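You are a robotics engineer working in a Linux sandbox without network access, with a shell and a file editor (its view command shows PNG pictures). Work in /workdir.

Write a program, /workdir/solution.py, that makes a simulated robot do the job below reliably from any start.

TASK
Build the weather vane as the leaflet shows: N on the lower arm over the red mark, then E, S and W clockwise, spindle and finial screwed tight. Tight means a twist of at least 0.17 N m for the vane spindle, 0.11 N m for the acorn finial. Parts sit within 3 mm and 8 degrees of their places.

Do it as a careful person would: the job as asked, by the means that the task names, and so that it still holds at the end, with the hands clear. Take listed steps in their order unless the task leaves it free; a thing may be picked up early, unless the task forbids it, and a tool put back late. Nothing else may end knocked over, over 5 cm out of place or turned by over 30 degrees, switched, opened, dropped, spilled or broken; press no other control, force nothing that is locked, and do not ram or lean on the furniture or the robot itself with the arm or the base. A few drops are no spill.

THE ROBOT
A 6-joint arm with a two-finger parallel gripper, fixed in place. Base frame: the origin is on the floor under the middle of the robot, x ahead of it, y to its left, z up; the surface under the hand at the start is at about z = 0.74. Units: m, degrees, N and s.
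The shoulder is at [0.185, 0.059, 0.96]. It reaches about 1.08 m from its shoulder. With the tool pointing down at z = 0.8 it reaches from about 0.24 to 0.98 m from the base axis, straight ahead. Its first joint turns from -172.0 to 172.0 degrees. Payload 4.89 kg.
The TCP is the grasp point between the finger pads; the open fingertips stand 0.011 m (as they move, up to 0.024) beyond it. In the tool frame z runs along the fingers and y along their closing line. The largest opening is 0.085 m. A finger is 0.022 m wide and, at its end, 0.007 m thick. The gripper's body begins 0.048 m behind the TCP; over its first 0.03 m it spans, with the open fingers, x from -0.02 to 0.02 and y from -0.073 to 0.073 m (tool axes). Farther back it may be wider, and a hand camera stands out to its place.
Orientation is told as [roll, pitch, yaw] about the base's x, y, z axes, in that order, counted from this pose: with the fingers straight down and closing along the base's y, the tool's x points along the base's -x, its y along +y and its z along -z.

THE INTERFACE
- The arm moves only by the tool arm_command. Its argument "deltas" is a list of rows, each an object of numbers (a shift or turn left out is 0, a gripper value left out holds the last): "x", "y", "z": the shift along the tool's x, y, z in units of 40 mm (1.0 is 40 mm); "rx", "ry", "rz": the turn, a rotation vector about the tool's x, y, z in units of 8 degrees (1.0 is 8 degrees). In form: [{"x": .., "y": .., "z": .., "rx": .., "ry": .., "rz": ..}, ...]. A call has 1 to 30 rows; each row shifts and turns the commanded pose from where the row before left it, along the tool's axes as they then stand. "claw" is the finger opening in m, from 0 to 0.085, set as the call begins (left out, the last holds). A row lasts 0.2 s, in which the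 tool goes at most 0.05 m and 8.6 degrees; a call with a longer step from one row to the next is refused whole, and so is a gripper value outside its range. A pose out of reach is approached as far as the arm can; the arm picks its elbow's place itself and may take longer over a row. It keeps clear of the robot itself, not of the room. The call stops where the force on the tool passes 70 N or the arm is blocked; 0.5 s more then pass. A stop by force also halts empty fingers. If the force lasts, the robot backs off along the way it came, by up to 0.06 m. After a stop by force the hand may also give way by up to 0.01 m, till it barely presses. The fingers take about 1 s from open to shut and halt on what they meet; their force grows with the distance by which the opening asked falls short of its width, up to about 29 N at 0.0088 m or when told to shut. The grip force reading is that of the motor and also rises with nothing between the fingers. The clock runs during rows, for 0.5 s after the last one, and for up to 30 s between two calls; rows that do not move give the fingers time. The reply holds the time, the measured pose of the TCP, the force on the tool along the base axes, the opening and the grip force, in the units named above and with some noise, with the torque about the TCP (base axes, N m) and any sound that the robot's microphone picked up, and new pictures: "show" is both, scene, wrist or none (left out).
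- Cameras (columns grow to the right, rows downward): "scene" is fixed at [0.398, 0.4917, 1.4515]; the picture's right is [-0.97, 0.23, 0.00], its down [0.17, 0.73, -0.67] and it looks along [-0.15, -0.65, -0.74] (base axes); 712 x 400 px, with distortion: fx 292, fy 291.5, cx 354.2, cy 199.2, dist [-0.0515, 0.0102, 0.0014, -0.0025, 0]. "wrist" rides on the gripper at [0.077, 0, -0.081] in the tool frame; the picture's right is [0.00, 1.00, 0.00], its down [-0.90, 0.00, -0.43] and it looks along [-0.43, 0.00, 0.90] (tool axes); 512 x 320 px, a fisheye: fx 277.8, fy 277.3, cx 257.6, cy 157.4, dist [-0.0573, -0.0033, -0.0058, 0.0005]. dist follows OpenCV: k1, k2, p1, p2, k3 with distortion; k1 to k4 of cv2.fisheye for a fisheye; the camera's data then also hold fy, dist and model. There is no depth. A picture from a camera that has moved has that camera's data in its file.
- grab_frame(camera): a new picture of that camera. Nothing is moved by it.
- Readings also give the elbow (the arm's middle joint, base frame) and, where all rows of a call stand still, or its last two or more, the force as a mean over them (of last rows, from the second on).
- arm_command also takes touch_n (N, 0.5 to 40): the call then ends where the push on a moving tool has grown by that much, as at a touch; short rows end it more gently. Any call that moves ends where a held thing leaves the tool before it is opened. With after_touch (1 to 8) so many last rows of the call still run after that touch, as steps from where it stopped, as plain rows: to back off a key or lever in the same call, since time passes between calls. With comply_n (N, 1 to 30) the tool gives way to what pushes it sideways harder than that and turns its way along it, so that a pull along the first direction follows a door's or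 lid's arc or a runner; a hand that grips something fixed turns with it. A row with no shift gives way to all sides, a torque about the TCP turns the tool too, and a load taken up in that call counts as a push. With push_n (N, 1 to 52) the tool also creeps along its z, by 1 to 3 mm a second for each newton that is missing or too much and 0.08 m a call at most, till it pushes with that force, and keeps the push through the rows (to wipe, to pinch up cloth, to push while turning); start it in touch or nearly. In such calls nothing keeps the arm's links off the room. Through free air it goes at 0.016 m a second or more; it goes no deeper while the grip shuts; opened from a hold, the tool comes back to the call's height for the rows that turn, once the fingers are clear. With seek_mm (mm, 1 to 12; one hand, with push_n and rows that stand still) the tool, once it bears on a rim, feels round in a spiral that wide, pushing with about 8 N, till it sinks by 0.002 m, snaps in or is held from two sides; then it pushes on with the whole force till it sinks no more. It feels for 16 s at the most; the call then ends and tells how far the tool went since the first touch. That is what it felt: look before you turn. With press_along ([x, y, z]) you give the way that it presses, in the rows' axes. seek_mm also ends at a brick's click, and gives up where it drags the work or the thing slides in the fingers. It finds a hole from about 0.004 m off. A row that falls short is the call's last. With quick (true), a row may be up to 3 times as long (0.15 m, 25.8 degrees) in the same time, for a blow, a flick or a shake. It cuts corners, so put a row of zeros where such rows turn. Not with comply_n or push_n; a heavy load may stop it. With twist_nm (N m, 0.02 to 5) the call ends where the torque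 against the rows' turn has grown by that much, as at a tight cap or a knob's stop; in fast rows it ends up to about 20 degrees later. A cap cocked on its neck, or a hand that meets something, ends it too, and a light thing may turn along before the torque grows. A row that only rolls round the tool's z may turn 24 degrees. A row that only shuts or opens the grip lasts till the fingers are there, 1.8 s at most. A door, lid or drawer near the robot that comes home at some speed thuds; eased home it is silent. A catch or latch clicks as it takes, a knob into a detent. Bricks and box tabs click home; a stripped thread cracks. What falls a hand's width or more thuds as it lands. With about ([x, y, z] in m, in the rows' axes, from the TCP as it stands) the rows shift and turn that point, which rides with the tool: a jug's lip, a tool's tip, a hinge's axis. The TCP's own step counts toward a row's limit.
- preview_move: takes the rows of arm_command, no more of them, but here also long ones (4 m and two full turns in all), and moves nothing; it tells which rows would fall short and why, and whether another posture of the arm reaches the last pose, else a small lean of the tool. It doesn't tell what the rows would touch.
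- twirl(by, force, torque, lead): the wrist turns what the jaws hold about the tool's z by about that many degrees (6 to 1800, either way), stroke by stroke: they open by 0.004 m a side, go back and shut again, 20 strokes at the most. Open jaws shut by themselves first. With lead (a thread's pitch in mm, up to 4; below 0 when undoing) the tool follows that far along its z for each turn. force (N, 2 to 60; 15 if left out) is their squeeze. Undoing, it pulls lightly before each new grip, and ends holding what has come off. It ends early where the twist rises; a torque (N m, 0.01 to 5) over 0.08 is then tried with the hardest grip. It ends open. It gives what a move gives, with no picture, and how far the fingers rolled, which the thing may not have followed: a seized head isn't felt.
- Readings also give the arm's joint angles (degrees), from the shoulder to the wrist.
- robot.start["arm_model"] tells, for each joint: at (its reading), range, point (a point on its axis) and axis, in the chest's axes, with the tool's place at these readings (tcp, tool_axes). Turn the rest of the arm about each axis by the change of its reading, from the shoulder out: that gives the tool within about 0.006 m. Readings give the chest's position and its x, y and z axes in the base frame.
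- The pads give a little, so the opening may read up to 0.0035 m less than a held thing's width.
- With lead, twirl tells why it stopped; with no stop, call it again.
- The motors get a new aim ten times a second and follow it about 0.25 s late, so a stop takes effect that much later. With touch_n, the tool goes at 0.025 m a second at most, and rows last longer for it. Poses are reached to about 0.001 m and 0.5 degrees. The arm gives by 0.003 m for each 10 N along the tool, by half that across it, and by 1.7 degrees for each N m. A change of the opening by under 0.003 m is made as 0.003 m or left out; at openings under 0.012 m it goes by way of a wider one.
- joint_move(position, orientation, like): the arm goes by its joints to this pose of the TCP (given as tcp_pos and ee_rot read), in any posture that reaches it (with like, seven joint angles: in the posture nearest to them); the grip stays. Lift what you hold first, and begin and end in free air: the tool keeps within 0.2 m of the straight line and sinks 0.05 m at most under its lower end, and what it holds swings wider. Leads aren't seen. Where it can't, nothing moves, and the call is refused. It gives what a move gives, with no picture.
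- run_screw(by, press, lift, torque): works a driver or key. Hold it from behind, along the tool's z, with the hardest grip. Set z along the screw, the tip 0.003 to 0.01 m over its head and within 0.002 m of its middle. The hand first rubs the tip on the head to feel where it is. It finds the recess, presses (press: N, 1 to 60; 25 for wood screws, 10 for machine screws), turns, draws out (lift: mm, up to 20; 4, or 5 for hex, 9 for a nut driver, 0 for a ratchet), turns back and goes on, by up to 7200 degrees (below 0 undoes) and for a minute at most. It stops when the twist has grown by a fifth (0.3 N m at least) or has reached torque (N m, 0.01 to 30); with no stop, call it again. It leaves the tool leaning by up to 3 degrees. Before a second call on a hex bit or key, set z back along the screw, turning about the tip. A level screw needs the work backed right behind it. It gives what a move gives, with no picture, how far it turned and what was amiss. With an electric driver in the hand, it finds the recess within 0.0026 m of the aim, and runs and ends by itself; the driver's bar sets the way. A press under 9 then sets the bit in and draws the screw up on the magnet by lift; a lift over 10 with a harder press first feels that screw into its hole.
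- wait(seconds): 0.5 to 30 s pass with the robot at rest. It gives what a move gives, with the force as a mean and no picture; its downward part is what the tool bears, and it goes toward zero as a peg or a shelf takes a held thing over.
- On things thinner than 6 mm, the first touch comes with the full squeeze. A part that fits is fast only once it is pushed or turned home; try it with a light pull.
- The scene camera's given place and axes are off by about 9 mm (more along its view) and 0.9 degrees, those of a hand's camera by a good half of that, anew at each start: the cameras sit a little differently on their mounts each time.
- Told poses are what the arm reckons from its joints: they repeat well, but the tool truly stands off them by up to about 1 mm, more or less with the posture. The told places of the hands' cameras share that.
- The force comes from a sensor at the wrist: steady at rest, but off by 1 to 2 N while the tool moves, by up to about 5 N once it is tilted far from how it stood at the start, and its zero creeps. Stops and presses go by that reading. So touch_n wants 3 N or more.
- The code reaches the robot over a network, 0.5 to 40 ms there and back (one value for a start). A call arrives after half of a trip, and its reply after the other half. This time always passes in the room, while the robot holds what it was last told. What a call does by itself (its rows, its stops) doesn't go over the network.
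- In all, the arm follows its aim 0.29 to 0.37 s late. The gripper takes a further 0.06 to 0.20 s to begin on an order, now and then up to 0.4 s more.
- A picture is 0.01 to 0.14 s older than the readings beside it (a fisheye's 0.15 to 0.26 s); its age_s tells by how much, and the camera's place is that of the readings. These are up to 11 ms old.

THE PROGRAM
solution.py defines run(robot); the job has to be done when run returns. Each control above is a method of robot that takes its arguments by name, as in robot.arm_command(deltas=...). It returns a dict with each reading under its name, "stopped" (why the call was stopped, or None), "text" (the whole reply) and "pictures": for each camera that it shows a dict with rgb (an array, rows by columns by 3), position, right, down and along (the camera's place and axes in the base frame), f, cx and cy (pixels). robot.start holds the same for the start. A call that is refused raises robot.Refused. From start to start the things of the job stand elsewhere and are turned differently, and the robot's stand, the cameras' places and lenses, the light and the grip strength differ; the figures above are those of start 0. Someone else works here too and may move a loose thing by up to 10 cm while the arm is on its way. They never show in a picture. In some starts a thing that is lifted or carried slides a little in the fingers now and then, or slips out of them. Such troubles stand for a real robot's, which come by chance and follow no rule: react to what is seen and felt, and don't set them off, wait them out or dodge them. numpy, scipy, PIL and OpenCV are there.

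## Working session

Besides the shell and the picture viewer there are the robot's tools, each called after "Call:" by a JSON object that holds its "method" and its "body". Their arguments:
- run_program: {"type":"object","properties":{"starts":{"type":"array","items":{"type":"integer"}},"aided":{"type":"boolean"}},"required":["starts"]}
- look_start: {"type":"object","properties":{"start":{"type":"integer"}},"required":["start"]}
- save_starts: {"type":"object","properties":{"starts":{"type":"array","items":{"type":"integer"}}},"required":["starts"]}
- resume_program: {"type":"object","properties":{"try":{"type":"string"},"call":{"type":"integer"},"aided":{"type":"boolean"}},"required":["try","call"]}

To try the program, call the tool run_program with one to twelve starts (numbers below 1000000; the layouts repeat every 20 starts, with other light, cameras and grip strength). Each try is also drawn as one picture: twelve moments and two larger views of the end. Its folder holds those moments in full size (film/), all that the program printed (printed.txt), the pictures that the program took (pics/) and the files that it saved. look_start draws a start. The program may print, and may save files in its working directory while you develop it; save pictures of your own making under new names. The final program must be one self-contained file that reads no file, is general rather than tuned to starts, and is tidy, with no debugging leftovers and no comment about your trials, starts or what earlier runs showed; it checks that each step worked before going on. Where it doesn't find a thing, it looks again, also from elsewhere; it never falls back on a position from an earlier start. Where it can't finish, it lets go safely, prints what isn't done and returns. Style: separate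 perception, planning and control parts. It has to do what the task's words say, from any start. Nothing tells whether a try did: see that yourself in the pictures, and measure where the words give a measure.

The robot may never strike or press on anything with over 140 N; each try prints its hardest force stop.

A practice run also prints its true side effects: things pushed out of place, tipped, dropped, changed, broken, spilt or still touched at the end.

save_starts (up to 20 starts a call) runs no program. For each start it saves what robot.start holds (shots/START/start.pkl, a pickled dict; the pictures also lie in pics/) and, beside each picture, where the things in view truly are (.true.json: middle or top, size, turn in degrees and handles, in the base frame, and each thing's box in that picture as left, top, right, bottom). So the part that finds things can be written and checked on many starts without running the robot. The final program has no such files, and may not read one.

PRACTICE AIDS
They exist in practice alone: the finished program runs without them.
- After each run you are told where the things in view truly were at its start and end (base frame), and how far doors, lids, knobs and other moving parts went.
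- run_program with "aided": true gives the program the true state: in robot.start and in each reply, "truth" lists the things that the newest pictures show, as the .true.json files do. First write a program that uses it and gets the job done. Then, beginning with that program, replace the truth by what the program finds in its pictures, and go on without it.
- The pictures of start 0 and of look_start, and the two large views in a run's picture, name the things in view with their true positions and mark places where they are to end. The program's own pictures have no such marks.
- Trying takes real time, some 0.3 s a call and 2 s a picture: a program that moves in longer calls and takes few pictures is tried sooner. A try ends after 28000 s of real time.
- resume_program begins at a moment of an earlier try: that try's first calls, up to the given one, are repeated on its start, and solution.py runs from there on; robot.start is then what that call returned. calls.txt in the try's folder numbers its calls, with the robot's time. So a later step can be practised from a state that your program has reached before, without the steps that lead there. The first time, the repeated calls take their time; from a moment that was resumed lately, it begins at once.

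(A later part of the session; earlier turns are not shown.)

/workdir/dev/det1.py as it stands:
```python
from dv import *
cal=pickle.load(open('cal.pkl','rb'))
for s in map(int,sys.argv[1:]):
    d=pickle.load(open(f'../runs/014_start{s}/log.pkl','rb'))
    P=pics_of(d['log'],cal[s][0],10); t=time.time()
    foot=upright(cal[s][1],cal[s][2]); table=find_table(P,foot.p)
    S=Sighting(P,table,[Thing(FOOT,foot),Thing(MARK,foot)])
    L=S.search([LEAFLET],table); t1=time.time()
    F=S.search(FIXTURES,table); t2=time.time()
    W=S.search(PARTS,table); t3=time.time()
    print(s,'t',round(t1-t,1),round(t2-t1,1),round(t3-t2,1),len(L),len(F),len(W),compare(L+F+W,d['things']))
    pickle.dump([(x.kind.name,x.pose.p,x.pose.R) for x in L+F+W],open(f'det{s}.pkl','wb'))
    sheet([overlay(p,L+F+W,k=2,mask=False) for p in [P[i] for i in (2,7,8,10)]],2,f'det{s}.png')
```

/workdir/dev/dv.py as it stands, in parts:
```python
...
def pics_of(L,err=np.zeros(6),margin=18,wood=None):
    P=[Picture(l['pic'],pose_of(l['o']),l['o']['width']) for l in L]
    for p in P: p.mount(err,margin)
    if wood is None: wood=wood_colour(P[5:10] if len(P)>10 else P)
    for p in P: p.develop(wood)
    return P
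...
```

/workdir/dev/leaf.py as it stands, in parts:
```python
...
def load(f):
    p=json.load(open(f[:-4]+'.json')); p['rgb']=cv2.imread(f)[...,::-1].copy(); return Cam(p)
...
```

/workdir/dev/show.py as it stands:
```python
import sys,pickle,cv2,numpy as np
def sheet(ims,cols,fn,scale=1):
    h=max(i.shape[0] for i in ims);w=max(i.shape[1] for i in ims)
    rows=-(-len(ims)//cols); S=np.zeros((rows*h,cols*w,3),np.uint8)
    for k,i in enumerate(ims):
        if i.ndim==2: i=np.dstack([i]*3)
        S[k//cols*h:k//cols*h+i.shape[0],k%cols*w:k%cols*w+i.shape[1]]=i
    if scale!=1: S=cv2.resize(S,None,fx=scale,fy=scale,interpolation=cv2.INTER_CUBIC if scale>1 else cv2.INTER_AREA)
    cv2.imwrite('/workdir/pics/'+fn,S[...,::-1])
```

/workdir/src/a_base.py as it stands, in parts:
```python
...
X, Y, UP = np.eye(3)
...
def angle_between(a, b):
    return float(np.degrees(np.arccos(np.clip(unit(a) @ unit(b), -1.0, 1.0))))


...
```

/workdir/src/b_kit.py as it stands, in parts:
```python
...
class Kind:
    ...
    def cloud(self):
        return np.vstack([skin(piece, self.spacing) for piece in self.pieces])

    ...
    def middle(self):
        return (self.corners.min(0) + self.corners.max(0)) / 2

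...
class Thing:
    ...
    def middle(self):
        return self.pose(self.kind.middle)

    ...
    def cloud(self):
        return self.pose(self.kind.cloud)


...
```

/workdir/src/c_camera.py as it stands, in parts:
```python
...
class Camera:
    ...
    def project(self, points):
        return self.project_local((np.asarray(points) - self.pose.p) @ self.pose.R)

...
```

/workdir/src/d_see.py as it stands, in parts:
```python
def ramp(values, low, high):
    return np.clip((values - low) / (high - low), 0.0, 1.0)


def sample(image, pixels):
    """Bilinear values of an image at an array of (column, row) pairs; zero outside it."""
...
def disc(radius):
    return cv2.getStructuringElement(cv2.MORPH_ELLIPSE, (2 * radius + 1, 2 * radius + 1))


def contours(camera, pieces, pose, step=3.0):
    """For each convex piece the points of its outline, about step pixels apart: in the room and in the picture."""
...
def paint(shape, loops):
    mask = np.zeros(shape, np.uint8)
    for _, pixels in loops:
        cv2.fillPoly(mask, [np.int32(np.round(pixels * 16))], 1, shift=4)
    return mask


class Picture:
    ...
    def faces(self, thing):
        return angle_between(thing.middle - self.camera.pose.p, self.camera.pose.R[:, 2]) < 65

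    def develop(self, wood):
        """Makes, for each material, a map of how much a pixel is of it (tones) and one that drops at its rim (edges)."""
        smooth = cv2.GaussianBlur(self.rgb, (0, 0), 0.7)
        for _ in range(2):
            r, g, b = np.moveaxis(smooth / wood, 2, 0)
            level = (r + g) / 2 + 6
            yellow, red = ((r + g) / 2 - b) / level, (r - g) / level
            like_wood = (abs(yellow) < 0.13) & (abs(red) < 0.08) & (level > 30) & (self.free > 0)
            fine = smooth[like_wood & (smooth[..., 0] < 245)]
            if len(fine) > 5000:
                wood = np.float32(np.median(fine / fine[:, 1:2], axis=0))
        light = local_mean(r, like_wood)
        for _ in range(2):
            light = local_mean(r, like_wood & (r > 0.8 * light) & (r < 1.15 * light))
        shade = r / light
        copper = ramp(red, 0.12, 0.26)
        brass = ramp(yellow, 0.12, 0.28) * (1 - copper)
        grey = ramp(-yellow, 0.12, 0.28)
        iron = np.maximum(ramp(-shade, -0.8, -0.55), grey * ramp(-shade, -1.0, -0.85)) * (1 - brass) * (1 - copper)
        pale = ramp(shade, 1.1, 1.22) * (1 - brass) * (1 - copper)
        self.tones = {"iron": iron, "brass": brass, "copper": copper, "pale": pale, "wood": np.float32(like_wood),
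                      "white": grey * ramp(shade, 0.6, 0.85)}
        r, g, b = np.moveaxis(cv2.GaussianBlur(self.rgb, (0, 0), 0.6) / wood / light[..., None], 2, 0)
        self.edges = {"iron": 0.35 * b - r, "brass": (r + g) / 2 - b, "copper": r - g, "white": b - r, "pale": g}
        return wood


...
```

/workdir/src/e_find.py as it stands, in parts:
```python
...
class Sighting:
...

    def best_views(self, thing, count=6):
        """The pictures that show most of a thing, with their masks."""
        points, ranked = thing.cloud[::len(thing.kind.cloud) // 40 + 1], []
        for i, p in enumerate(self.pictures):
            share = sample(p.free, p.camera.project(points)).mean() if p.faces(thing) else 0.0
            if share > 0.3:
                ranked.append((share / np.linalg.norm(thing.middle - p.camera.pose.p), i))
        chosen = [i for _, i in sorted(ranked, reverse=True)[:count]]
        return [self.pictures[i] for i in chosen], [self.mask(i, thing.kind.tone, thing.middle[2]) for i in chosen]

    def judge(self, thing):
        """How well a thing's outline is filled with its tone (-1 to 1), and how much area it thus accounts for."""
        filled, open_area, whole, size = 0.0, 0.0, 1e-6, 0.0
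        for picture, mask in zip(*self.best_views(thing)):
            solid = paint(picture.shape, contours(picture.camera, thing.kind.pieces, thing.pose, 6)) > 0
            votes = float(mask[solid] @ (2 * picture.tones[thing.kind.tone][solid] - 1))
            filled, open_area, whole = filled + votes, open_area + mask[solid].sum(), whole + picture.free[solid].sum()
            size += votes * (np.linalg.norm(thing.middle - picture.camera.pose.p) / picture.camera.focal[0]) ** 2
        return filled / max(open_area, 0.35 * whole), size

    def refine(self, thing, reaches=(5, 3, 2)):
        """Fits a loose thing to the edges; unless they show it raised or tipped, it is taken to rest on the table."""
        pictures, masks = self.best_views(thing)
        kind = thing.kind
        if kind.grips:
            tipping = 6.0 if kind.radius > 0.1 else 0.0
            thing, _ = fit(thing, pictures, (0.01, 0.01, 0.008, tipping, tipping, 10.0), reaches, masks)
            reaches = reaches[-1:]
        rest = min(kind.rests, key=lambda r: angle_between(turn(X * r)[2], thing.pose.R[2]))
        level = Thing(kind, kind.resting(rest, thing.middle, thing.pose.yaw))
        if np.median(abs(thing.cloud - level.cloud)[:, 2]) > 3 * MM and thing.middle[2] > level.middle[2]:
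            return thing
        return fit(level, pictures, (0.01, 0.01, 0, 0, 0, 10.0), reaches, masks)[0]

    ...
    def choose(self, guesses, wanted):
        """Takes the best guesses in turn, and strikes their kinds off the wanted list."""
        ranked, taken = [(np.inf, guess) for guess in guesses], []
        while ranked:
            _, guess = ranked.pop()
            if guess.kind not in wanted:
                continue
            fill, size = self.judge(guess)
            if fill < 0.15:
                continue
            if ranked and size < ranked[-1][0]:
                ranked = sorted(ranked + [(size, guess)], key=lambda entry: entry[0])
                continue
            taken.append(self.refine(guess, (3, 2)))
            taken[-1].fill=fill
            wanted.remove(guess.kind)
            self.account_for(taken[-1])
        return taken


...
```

View /workdir/pics/det8.png

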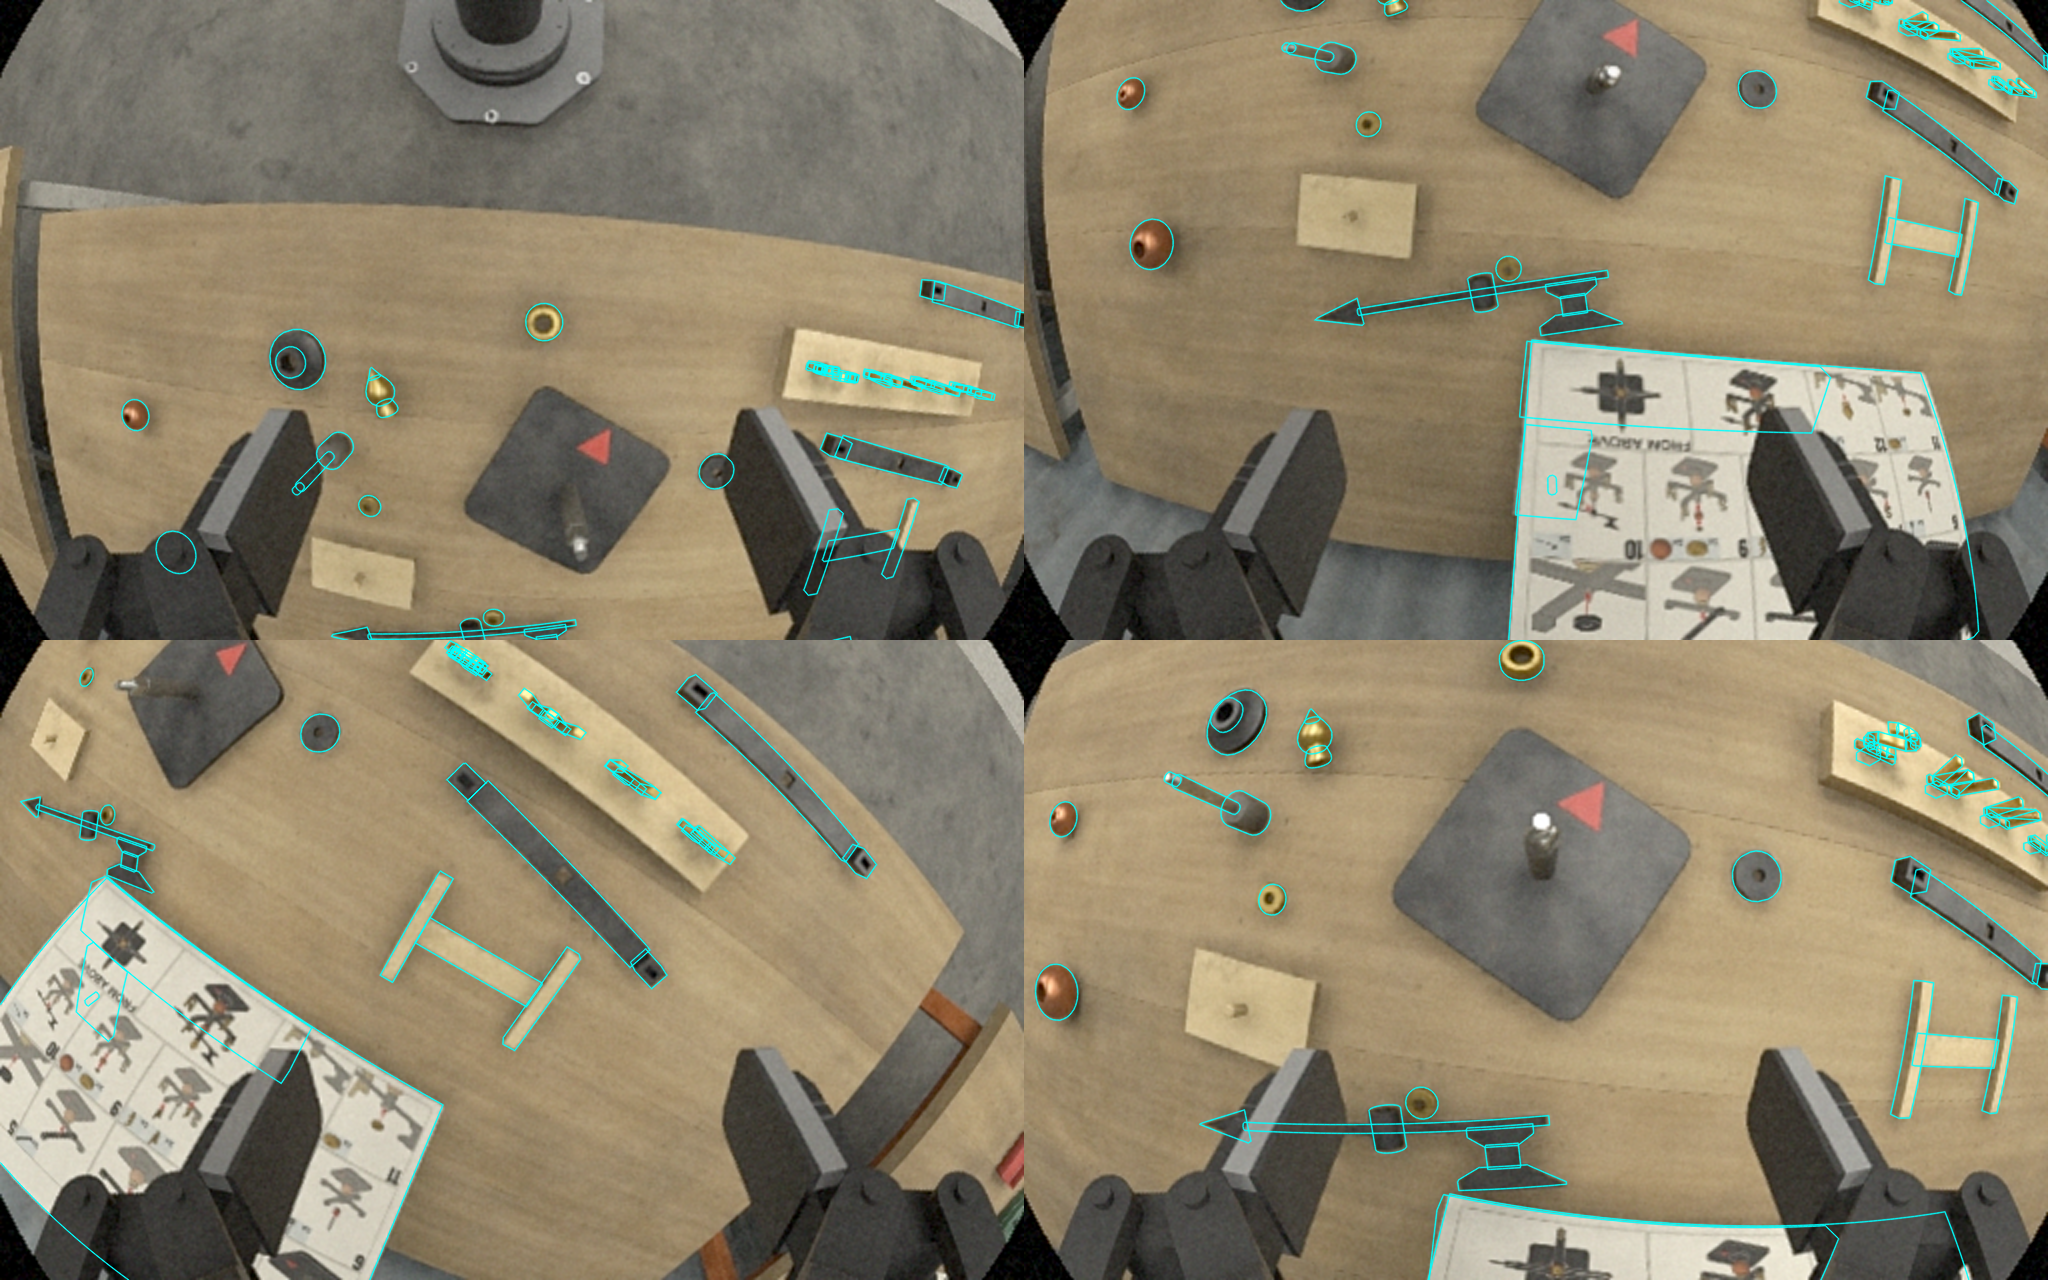

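```bash
cd /workdir; python - <<'E'
s=open('src/d_see.py').read()
s=s.replace('''        return angle_between(thing.middle - self.camera.pose.p, self.camera.pose.R[:, 2]) < 65
''','''        ray = thing.middle - self.camera.pose.p
        spread = np.degrees(np.arctan2(thing.kind.radius, np.linalg.norm(ray)))
        return angle_between(ray, self.camera.pose.R[:, 2]) < 55 + spread
''')
open('src/d_see.py','w').write(s)
E
cd dev; cat > t.py <<'E'
from dv import *
cal=pickle.load(open('cal.pkl','rb')); ims=[]
def crop(a,uv,r=40,k=3):
    a=np.pad(a,((r,r),(r,r))+((0,0),)*(a.ndim-2)); u,v=np.int32(uv); return cv2.resize(a[v:v+2*r,u:u+2*r],None,fx=k,fy=k,interpolation=cv2.INTER_CUBIC)
for s in (0,2,7,9,10,16):
    d=pickle.load(open(f'../runs/014_start{s}/log.pkl','rb'))
    P=pics_of(d['log'],cal[s][0],10)
    for n in ('west letter','wide brass collar','vane spindle'):
        c=np.array([t['centre'] for t in d['things'] if t['name']==n][0])
        p=max(P,key=lambda p:sample(p.free,p.camera.project(c[None]))[0]/np.linalg.norm(c-p.camera.pose.p)*(1+0.5*np.sin(np.radians(angle_between(p.camera.pose.p-c,UP)))))
        uv=p.camera.project(c)
        ims+= [np.uint8(np.clip(crop(p.rgb,uv),0,255)),np.uint8(np.clip(crop(np.dstack([p.tones['brass'],p.tones['pale'],p.tones['iron']])*255,uv),0,255))]
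sheet(ims,6,'a.png')
E
python t.py
```

```text
(no output)
```

View /workdir/pics/a.png

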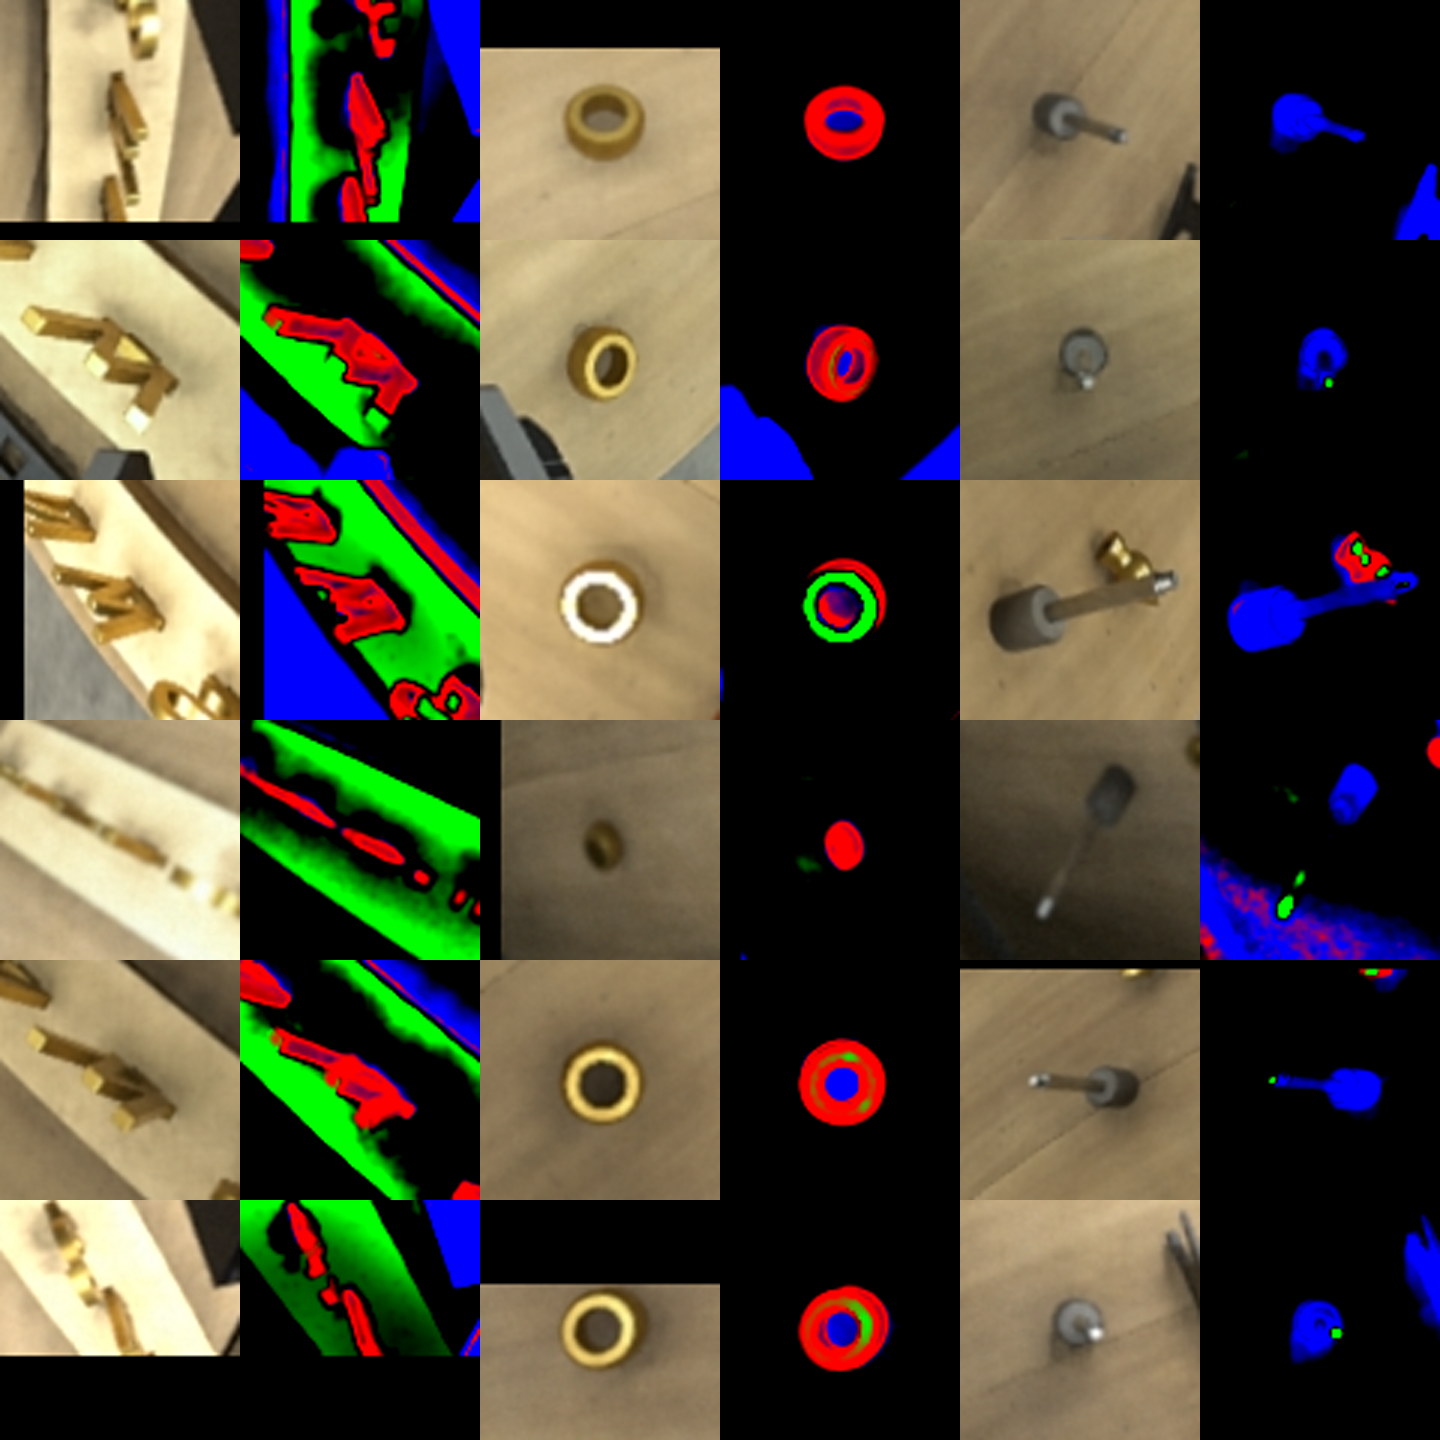

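```bash
cd /workdir; python - <<'E'
s=open('src/d_see.py').read()
s=s.replace("copper = ramp(red, 0.12, 0.26)","copper = ramp(red - 0.3 * np.maximum(yellow, 0), 0.08, 0.2)")
s=s.replace("pale = ramp(shade, 1.1, 1.22)","pale = ramp(np.maximum(r, b) / light, 1.09, 1.19)")
open('src/d_see.py','w').write(s)
s=open('src/e_find.py').read()
a=s.index('    def best_views'); b=s.index('    def refine')
s=s[:a]+'''    def best_views(self, thing, count=6):
        """The indices of the pictures that show most of a thing."""
        points, ranked = thing.cloud[::len(thing.kind.cloud) // 40 + 1], []
        for i, p in enumerate(self.pictures):
            share = sample(p.free, p.camera.project(points)).mean() if p.faces(thing) else 0.0
            if share > 0.3:
                ranked.append((share / np.linalg.norm(thing.middle - p.camera.pose.p), i))
        return [i for _, i in sorted(ranked, reverse=True)[:count]]

    def judge(self, thing):
        """How much more of its tone lies within a thing's outline than around it, and the area it accounts for."""
        tone, sums, size = thing.kind.tone, np.full(5, 1e-6), 0.0
        for i in self.best_views(thing):
            picture = self.pictures[i]
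            mask, own = self.mask(i, tone, thing.middle[2]), picture.tones[tone]
            solid = paint(picture.shape, contours(picture.camera, thing.kind.pieces, thing.pose, 6))
            around, solid = cv2.dilate(solid, disc(5)) > cv2.dilate(solid, disc(2)), solid > 0
            bare = np.maximum(picture.tones["wood"], self.claims[i].get("pale", 0))[solid]
            votes = own[solid] - (1 - own[solid]) * (0.3 + 0.7 * bare)
            scale = np.linalg.norm(thing.middle - picture.camera.pose.p) / picture.camera.focal[0]
            size += float(mask[solid] @ votes) * scale ** 2
            sums += (mask[solid] @ own[solid], mask[solid].sum(), picture.free[solid].sum(),
                     mask[around] @ own[around], mask[around].sum())
        return sums[0] / max(sums[1], 0.4 * sums[2], 1.0) - sums[3] / max(sums[4], 1.0), size

'''+s[b:]
s=s.replace('''        pictures, masks = self.best_views(thing)
        kind = thing.kind
''','''        kind, views = thing.kind, self.best_views(thing)
        pictures, masks = [self.pictures[i] for i in views], [self.mask(i, kind.tone, thing.middle[2]) for i in views]
''')
s=s.replace('''            fill, size = self.judge(guess)
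            if fill < 0.15:''','''            contrast, size = self.judge(guess)
            if contrast < 0.3 or size <= 0:''').replace("taken[-1].fill=fill","taken[-1].fill=contrast")
open('src/e_find.py','w').write(s)
E
cd dev; export OMP_NUM_THREADS=1 OPENBLAS_NUM_THREADS=1; (python det1.py 0 1 2 5 7 9 > o1.txt &  python det1.py 8 10 11 13 14 16 > o2.txt; wait); cat o1.txt o2.txt
```

```text
0 t 2.7 2.8 24.2 1 3 15 eaflet:?f0.79 | r rack:?f0.57 |  block:?f0.69 | cradle:?f0.60 | ss arm:1.1 f0.92 | ss arm:1.1 f0.81 |  skirt:1.4 f0.96 | r ball:1.4 f0.84 |  arrow:2.3 f0.78 | r ball:0.9 f0.81 | collar:1.1 f0.78 | finial:0.8 f0.78 | **iron washer:[-41. 121.   5.] y0 l0/0 f0.64 | s ring:0.9 f0.88 | tter S:0.6 f0.65 | tter W:1.0 f0.56 | tter E:0.8 f0.54 | s ring:0.7 f0.66 | **letter N:[-1. -1.  1.] y-179 l0/0 f0.61
1 t 0.8 2.2 19.3 1 3 16 eaflet:?f0.76 | r rack:?f0.49 |  block:?f0.68 | cradle:?f0.66 | ss arm:0.9 f0.91 | ss arm:0.9 f0.87 |  skirt:1.0 f0.94 |  arrow:1.5 f0.78 | r ball:1.2 f0.88 | washer:1.6 f0.93 | r ball:1.0 f0.81 | finial:0.6 f0.79 | collar:1.5 f0.77 | pindle:1.4 f0.64 | tter S:0.8 f0.71 | tter N:1.5 f0.70 | tter W:1.1 f0.70 | tter E:1.5 f0.64 | s ring:1.4 f0.80 | s ring:1.5 f0.73
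2 t 1.2 3.7 25.9 1 2 15 eaflet:?f0.86 | r rack:?f0.55 |  block:?f0.64 | ss arm:1.3 f0.85 | ss arm:1.3 f0.85 |  arrow:1.0 f0.80 |  skirt:0.4 f0.97 | r ball:0.5 f0.83 | washer:0.3 f0.93 | r ball:0.7 f0.79 | finial:?f0.77 | **letter S:[155. 144.   1.] y-1 l0/0 f0.68 | collar:0.5 f0.63 | tter W:1.4 f0.67 | pindle:1.2 f0.61 | tter N:1.5 f0.69 | **letter E:[-152. -143.   -1.] y-178 l0/0 f0.59 | s ring:1.2 f0.79
5 t 1.2 4.1 21.5 1 3 16 eaflet:?f0.62 |  block:?f0.79 | r rack:?f0.51 | cradle:?f0.55 | ss arm:0.8 f0.91 | ss arm:0.8 f0.80 |  arrow:0.9 f0.87 |  skirt:1.1 f0.96 | r ball:1.2 f0.87 | r ball:0.8 f0.81 | collar:0.5 f0.84 | finial:?f0.75 | washer:0.7 f0.90 | tter S:0.9 f0.68 | s ring:0.8 f0.90 | tter W:0.8 f0.65 | tter N:0.7 f0.65 | s ring:0.7 f0.74 | pindle:0.5 f0.54 | tter E:0.8 f0.60
7 t 1.0 4.5 14.8 1 3 15 eaflet:?f0.89 | r rack:?f0.64 |  block:?f0.73 | cradle:?f0.67 | ss arm:1.9 f0.91 | ss arm:1.7 f0.90 |  skirt:1.0 f0.96 |  arrow:0.4 f0.83 | r ball:2.1 f0.80 | washer:0.8 f0.90 | r ball:0.5 f0.80 | pindle:1.7 f0.63 | finial:?f0.63 | s ring:0.5 f0.68 | collar:0.5 f0.51 | s ring:1.9 f0.78 | **letter S:[154. 144.   2.] y0 l0/0 f0.65 | tter N:1.6 f0.59 | tter W:1.6 f0.55
9 t 0.6 2.0 13.4 1 3 12 eaflet:?f0.39 | r rack:?f0.66 |  block:?f0.71 | cradle:?f0.54 | ss arm:0.8 f0.86 | **compass arm:[ 4. -1. -2.] y-0 l0/1 f0.88 |  skirt:0.4 f0.94 |  arrow:1.8 f0.77 | r ball:0.4 f0.81 | washer:1.6 f0.94 | r ball:1.3 f0.81 | collar:2.3 f0.73 | finial:2.1 f0.69 | s ring:1.0 f0.68 | s ring:2.9 f0.69 | **letter S:[152. 148.   2.] y-1 l0/0 f0.52
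8 t 2.1 3.6 17.0 1 3 16 eaflet:?f0.89 | r rack:?f0.56 |  block:?f0.65 | cradle:?f0.64 | ss arm:0.6 f0.91 | ss arm:0.5 f0.89 |  arrow:1.5 f0.91 |  skirt:1.0 f0.95 | r ball:1.8 f0.86 | washer:0.4 f0.96 | r ball:1.4 f0.77 | finial:?f0.84 | pindle:0.5 f0.73 | collar:1.1 f0.79 | tter W:0.7 f0.65 | s ring:1.3 f0.93 | s ring:1.2 f0.90 | tter N:1.2 f0.68 | tter S:0.5 f0.66 | tter E:0.8 f0.67
10 t 0.9 3.6 18.7 1 3 16 eaflet:?f0.79 | r rack:?f0.54 |  block:?f0.81 | cradle:?f0.57 | ss arm:1.9 f0.88 | ss arm:1.3 f0.78 |  skirt:0.7 f0.94 |  arrow:1.0 f0.75 | r ball:1.3 f0.86 | washer:0.7 f0.95 | r ball:0.3 f0.84 | collar:0.5 f0.69 | pindle:0.7 f0.69 | finial:0.3 f0.64 | tter S:1.1 f0.69 | s ring:0.9 f0.85 | tter W:0.5 f0.65 | s ring:0.7 f0.74 | tter N:1.5 f0.64 | tter E:0.7 f0.56
11 t 1.0 2.8 21.4 1 3 16 eaflet:?f0.59 |  block:?f0.78 | r rack:?f0.52 | cradle:?f0.59 | ss arm:1.3 f0.78 | ss arm:1.1 f0.83 |  arrow:1.3 f0.81 |  skirt:1.5 f0.96 | r ball:1.6 f0.88 | washer:1.1 f0.96 | r ball:0.6 f0.87 | finial:?f0.84 | collar:1.6 f0.75 | tter S:0.7 f0.74 | tter W:0.5 f0.71 | tter N:1.4 f0.70 | tter E:0.9 f0.71 | s ring:1.9 f0.85 | pindle:2.0 f0.58 | s ring:1.3 f0.69
13 t 2.5 4.8 21.6 1 3 16 eaflet:?f0.36 | r rack:?f0.55 |  block:?f0.64 | cradle:?f0.54 | ss arm:0.8 f0.86 | ss arm:1.0 f0.87 |  arrow:1.0 f0.80 |  skirt:0.7 f0.97 | r ball:0.4 f0.88 | washer:0.9 f0.97 | r ball:0.9 f0.85 | finial:?f0.83 | collar:0.8 f0.77 | pindle:0.6 f0.67 | tter N:0.3 f0.66 | s ring:1.3 f0.91 | tter S:0.6 f0.69 | tter W:1.1 f0.65 | tter E:0.4 f0.61 | s ring:0.8 f0.69
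14 t 0.9 3.1 19.0 1 3 16 eaflet:?f0.60 | r rack:?f0.51 |  block:?f0.69 | cradle:?f0.35 | ss arm:1.0 f0.88 | **compass arm:[ 2.  0. -2.] y0 l5/0 f0.89 |  skirt:0.2 f0.95 |  arrow:0.9 f0.86 | r ball:0.5 f0.83 | washer:0.7 f0.94 | r ball:0.2 f0.80 | finial:?f0.84 | collar:0.8 f0.81 | pindle:0.6 f0.69 | tter S:0.9 f0.71 | tter W:0.8 f0.62 | tter E:1.4 f0.63 | tter N:0.9 f0.63 | s ring:0.6 f0.64 | s ring:0.6 f0.67
16 t 0.7 1.6 11.2 1 3 16 eaflet:?f0.90 | r rack:?f0.63 |  block:?f0.67 | cradle:?f0.65 | ss arm:0.5 f0.85 | ss arm:2.4 f0.88 |  skirt:1.4 f0.97 |  arrow:1.5 f0.80 | r ball:0.8 f0.81 | washer:0.7 f0.91 | r ball:1.0 f0.77 | finial:?f0.74 | s ring:1.2 f0.83 | collar:1.1 f0.57 | tter W:0.9 f0.58 | s ring:1.0 f0.75 | pindle:2.1 f0.55 | tter S:0.8 f0.59 | tter N:0.9 f0.57 | tter E:1.2 f0.62
```

```bash
cd /workdir; df -h . | tail -1; ls runs/014_start8/pics | head -6; ls runs/014_start8/pics | wc -l; grep -h -o "| .*\|stopped.*" runs/0{08,09,10,11,12,13}_start4/printed.txt | cut -c1-260 | sed 's/[0-9.]\+/#/g' | sort | uniq -c | sort -rn | head -30; grep -h -i "twirl\|rolled" runs/01*_start4/printed.txt | cut -c1-420 | head -8; python - <<'E'
import pickle,cv2,numpy as np
d=pickle.load(open('/workdir/runs/014_start8/log.pkl','rb')); import glob
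f=sorted(glob.glob('/workdir/runs/014_start8/pics/*wrist.png')); print(f[:3])
for k in range(2): print(np.abs(cv2.imread(f[k])[...,::-1].astype(int)-d['log'][0]['pic']['rgb']).mean())
E
```

```text
/dev/vda        252G  1.9G   80G   3% /
000_scene.json
000_scene.png
000_wrist.json
000_wrist.png
004_wrist.json
004_wrist.png
38
     16 stopped in row #: the force on the tool changed by as much as was asked; the commanded pose now lies on the row's line, as far along as the tool got
      8 | stopped in row #: it sank and bears again, or is held from two sides; the commanded pose is now the measured one
      3 | strokes: #
      1 | stopped in row #: the held thing left the tool; the commanded pose is now the measured one
      1 stopped': None, 'clock': #, 'tcp_pos': [#, -#, #], 'ee_rot': [#, #, -#], 'contact_force': [#, #, #], 'mean force': [#, #, #], 'ft_torque': [-#, #, #], 'width': #, 'grasp_force': #, 'joint angles': [-#,
      1 stopped in row #: the torque grew by the amount asked; the commanded pose is now the measured one
{'stopped': None, 'clock': 411.7, 'tcp_pos': [0.4469, -0.3796, 0.9183], 'ee_rot': [0.0, 0.5, -116.0], 'contact_force': [0.2, 0.0, 0.2], 'mean force': [0.22, 0.13, 0.4], 'ft_torque': [-0.02, 0.01, 0.0], 'width': 0.0139, 'grasp_force': 0.0, 'joint angles': [-58.9, 13.1, 0.0, 109.7, 122.6, 89.6, 57.1], 'elbow': [0.1158, -0.0791, 1.3739], 'chest position': [-0.0001, -0.0, 0.96], 'chest axes': [[1.0, 0.0, 0.0], [0.0, 1.0,
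['/workdir/runs/014_start8/pics/000_wrist.png', '/workdir/runs/014_start8/pics/004_wrist.png', '/workdir/runs/014_start8/pics/006_wrist.png']
33.011024983723956
0.0
```

```bash
cd /workdir; cat runs/011_start4/printed.txt | cut -c1-230 | head -60; sed -n 1,5p runs/011_start4/calls.txt | cut -c1-200; grep -i twirl runs/011_start4/calls.txt | cut -c1-300
```

```text
shut 412.9 [0.4469, -0.3796, 0.9183] [0.0, 0.5, -115.9] F [0.2, 0.12, 0.43] T [-0.05, 0.03, 0.02] w 0.0079 41.8 
tw0.06 413.8 [0.4469, -0.3795, 0.9183] [-0.1, 0.5, -119.8] F [0.9, 0.7, 0.0] T [-0.01, 0.05, -0.06] w 0.0079 41.9 stopped in row 3: the torque grew by the amount asked; the commanded pose is now the measured one
open 415.0 [0.4469, -0.3795, 0.9183] [-0.1, 0.5, -119.7] F [0.65, 0.29, -0.25] T [-0.02, 0.07, 0.01] w 0.0199 0.1 
back 416.2 [0.4469, -0.3795, 0.9184] [0.0, 0.5, -95.6] F [0.4, -0.1, 0.6] T [-0.01, 0.04, 0.01] w 0.0199 0.1 
shut 417.6 [0.4471, -0.3795, 0.9184] [0.0, 0.5, -95.6] F [0.81, -0.13, 0.6] T [-0.01, 0.05, 0.03] w 0.0079 42.1 
tw0.1 419.3 [0.4469, -0.3796, 0.9184] [-0.1, 0.5, -119.6] F [1.1, -0.1, 0.3] T [-0.09, 0.14, 0.08] w 0.0079 41.5 
open 420.5 [0.4469, -0.3796, 0.9184] [-0.1, 0.5, -119.6] F [0.99, 0.23, 0.21] T [-0.03, 0.15, 0.03] w 0.0199 0.1 
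back 421.7 [0.4469, -0.3795, 0.9184] [0.0, 0.5, -95.8] F [0.7, 0.1, 0.3] T [-0.03, 0.1, 0.02] w 0.0199 0.0 
shut 422.9 [0.4471, -0.3795, 0.9184] [0.0, 0.5, -95.8] F [1.36, -0.08, 0.35] T [-0.02, 0.11, 0.05] w 0.0079 42.2 
tw0.15 424.1 [0.4469, -0.3794, 0.9184] [-0.1, 0.5, -119.8] F [-0.2, -0.6, 0.4] T [0.01, -0.03, 0.07] w 0.0079 42.3 
open 425.3 [0.4469, -0.3794, 0.9184] [-0.1, 0.5, -119.8] F [0.04, -0.37, 0.49] T [0.0, 0.01, 0.01] w 0.0199 0.2 
back 426.5 [0.4469, -0.3793, 0.9185] [0.0, 0.5, -95.8] F [0.2, 0.5, 0.4] T [-0.07, 0.01, 0.02] w 0.0199 0.0 
shut 427.9 [0.4471, -0.3793, 0.9185] [0.0, 0.5, -95.8] F [0.54, 0.43, 0.27] T [-0.04, 0.03, 0.02] w 0.0079 42.0 
open 429.4 [0.4471, -0.3793, 0.9185] [0.0, 0.5, -95.8] F [0.27, 0.47, 0.3] T [-0.04, -0.01, 0.01] w 0.0449 0.1 
in 440.0 [0.4402, -0.3764, 0.8854] [-0.2, -35.1, -19.9] F [0.6, 0.5, 1.8] T [0.01, 0.23, -0.03] w 0.0449 0.0 
-0.053
shut 447.7 [0.4403, -0.3765, 0.8857] [0.1, -34.7, -20.1] F [1.02, 0.3, 1.97] T [0.08, 0.33, -0.07] w 0.024 41.9 
-0.107
   TRUE {'name': 'vane foot', 'centre': [0.447, -0.379, 0.803], 'yaw': 142.0, 'tilt': 0, 'foot_top_z': [0.74, 0.865]}
   TRUE {'name': 'vane spindle', 'centre': [0.447, -0.379, 0.909], 'yaw': -154.0, 'tilt': 0, 'foot_top_z': [0.856, 0.963]}
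-23.2 0.08 -0.005 [-1.18, -1.66, 1.54] None [] 
-25.9 0.15 0.01 [0.46, -0.17, 1.7] None [] 
-29.0 0.09 0.005 [-2.42, -0.56, 1.86] None [] [('foot', 142.0), ('spindle', -163.0)]
-31.9 0.15 0.065 [-2.47, -1.62, 1.39] None [] 
-34.9 0.22 0.07 [-2.57, -1.32, 1.23] None [] 
-37.9 0.26 0.105 [-2.67, -1.74, 1.55] None [] [('foot', 142.0), ('spindle', -172.0)]
-40.6 0.29 0.19 [-2.67, -1.65, 1.53] None [] 
-43.8 0.16 0.005 [2.02, -1.45, 1.64] None [] 
-46.9 0.22 0.04 [-1.02, 0.78, 1.59] None [] [('foot', 142.0), ('spindle', -175.0)]
-50.0 0.24 0.085 [-2.67, -0.75, 1.2] None [] 
-52.4 0.3 0.155 [-0.13, -0.4, 1.61] None [] 
-55.4 0.46 0.235 [-0.3, -1.19, 1.5] None [] [('foot', 142.0), ('spindle', -177.0)]
-58.3 0.44 0.185 [0.17, -1.44, 1.62] None [] 
-61.2 0.43 0.14 [-0.04, -0.03, 1.11] None [] 
-64.5 0.36 0.18 [0.6, -2.25, 1.4] None [] [('foot', 142.0), ('spindle', -180.0)]
-67.7 0.21 0.135 [1.23, -3.08, 1.61] None [] 
open 497.8 [0.445, -0.3728, 0.8856] [0.0, -34.9, -67.9] F [0.47, -1.38, 1.36] T [0.24, 0.12, 0.02] w 0.0449 0.0 
   TRUE {'name': 'vane foot', 'centre': [0.448, -0.379, 0.803], 'yaw': 142.0, 'tilt': 0, 'foot_top_z': [0.74, 0.865]}
   TRUE {'name': 'compass arm', 'centre': [0.448, -0.379, 0.842], 'yaw': 140.0, 'tilt': 0, 'foot_top_z': [0.832, 0.852]}
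   TRUE {'name': 'compass arm', 'centre': [0.448, -0.379, 0.85], 'yaw': -131.0, 'tilt': 0, 'foot_top_z': [0.84, 0.86]}
   TRUE {'name': 'vane spindle', 'centre': [0.448, -0.379, 0.909], 'yaw': 180.0, 'tilt': 0, 'foot_top_z': [0.856, 0.963]}
1 0.8 s arm_command
2 3.3 s arm_command
3 4.9 s arm_command
4 6.3 s arm_command
5 7.1 s arm_command
178 286.7 s twirl
180 349.2 s twirl
182 411.7 s twirl
```

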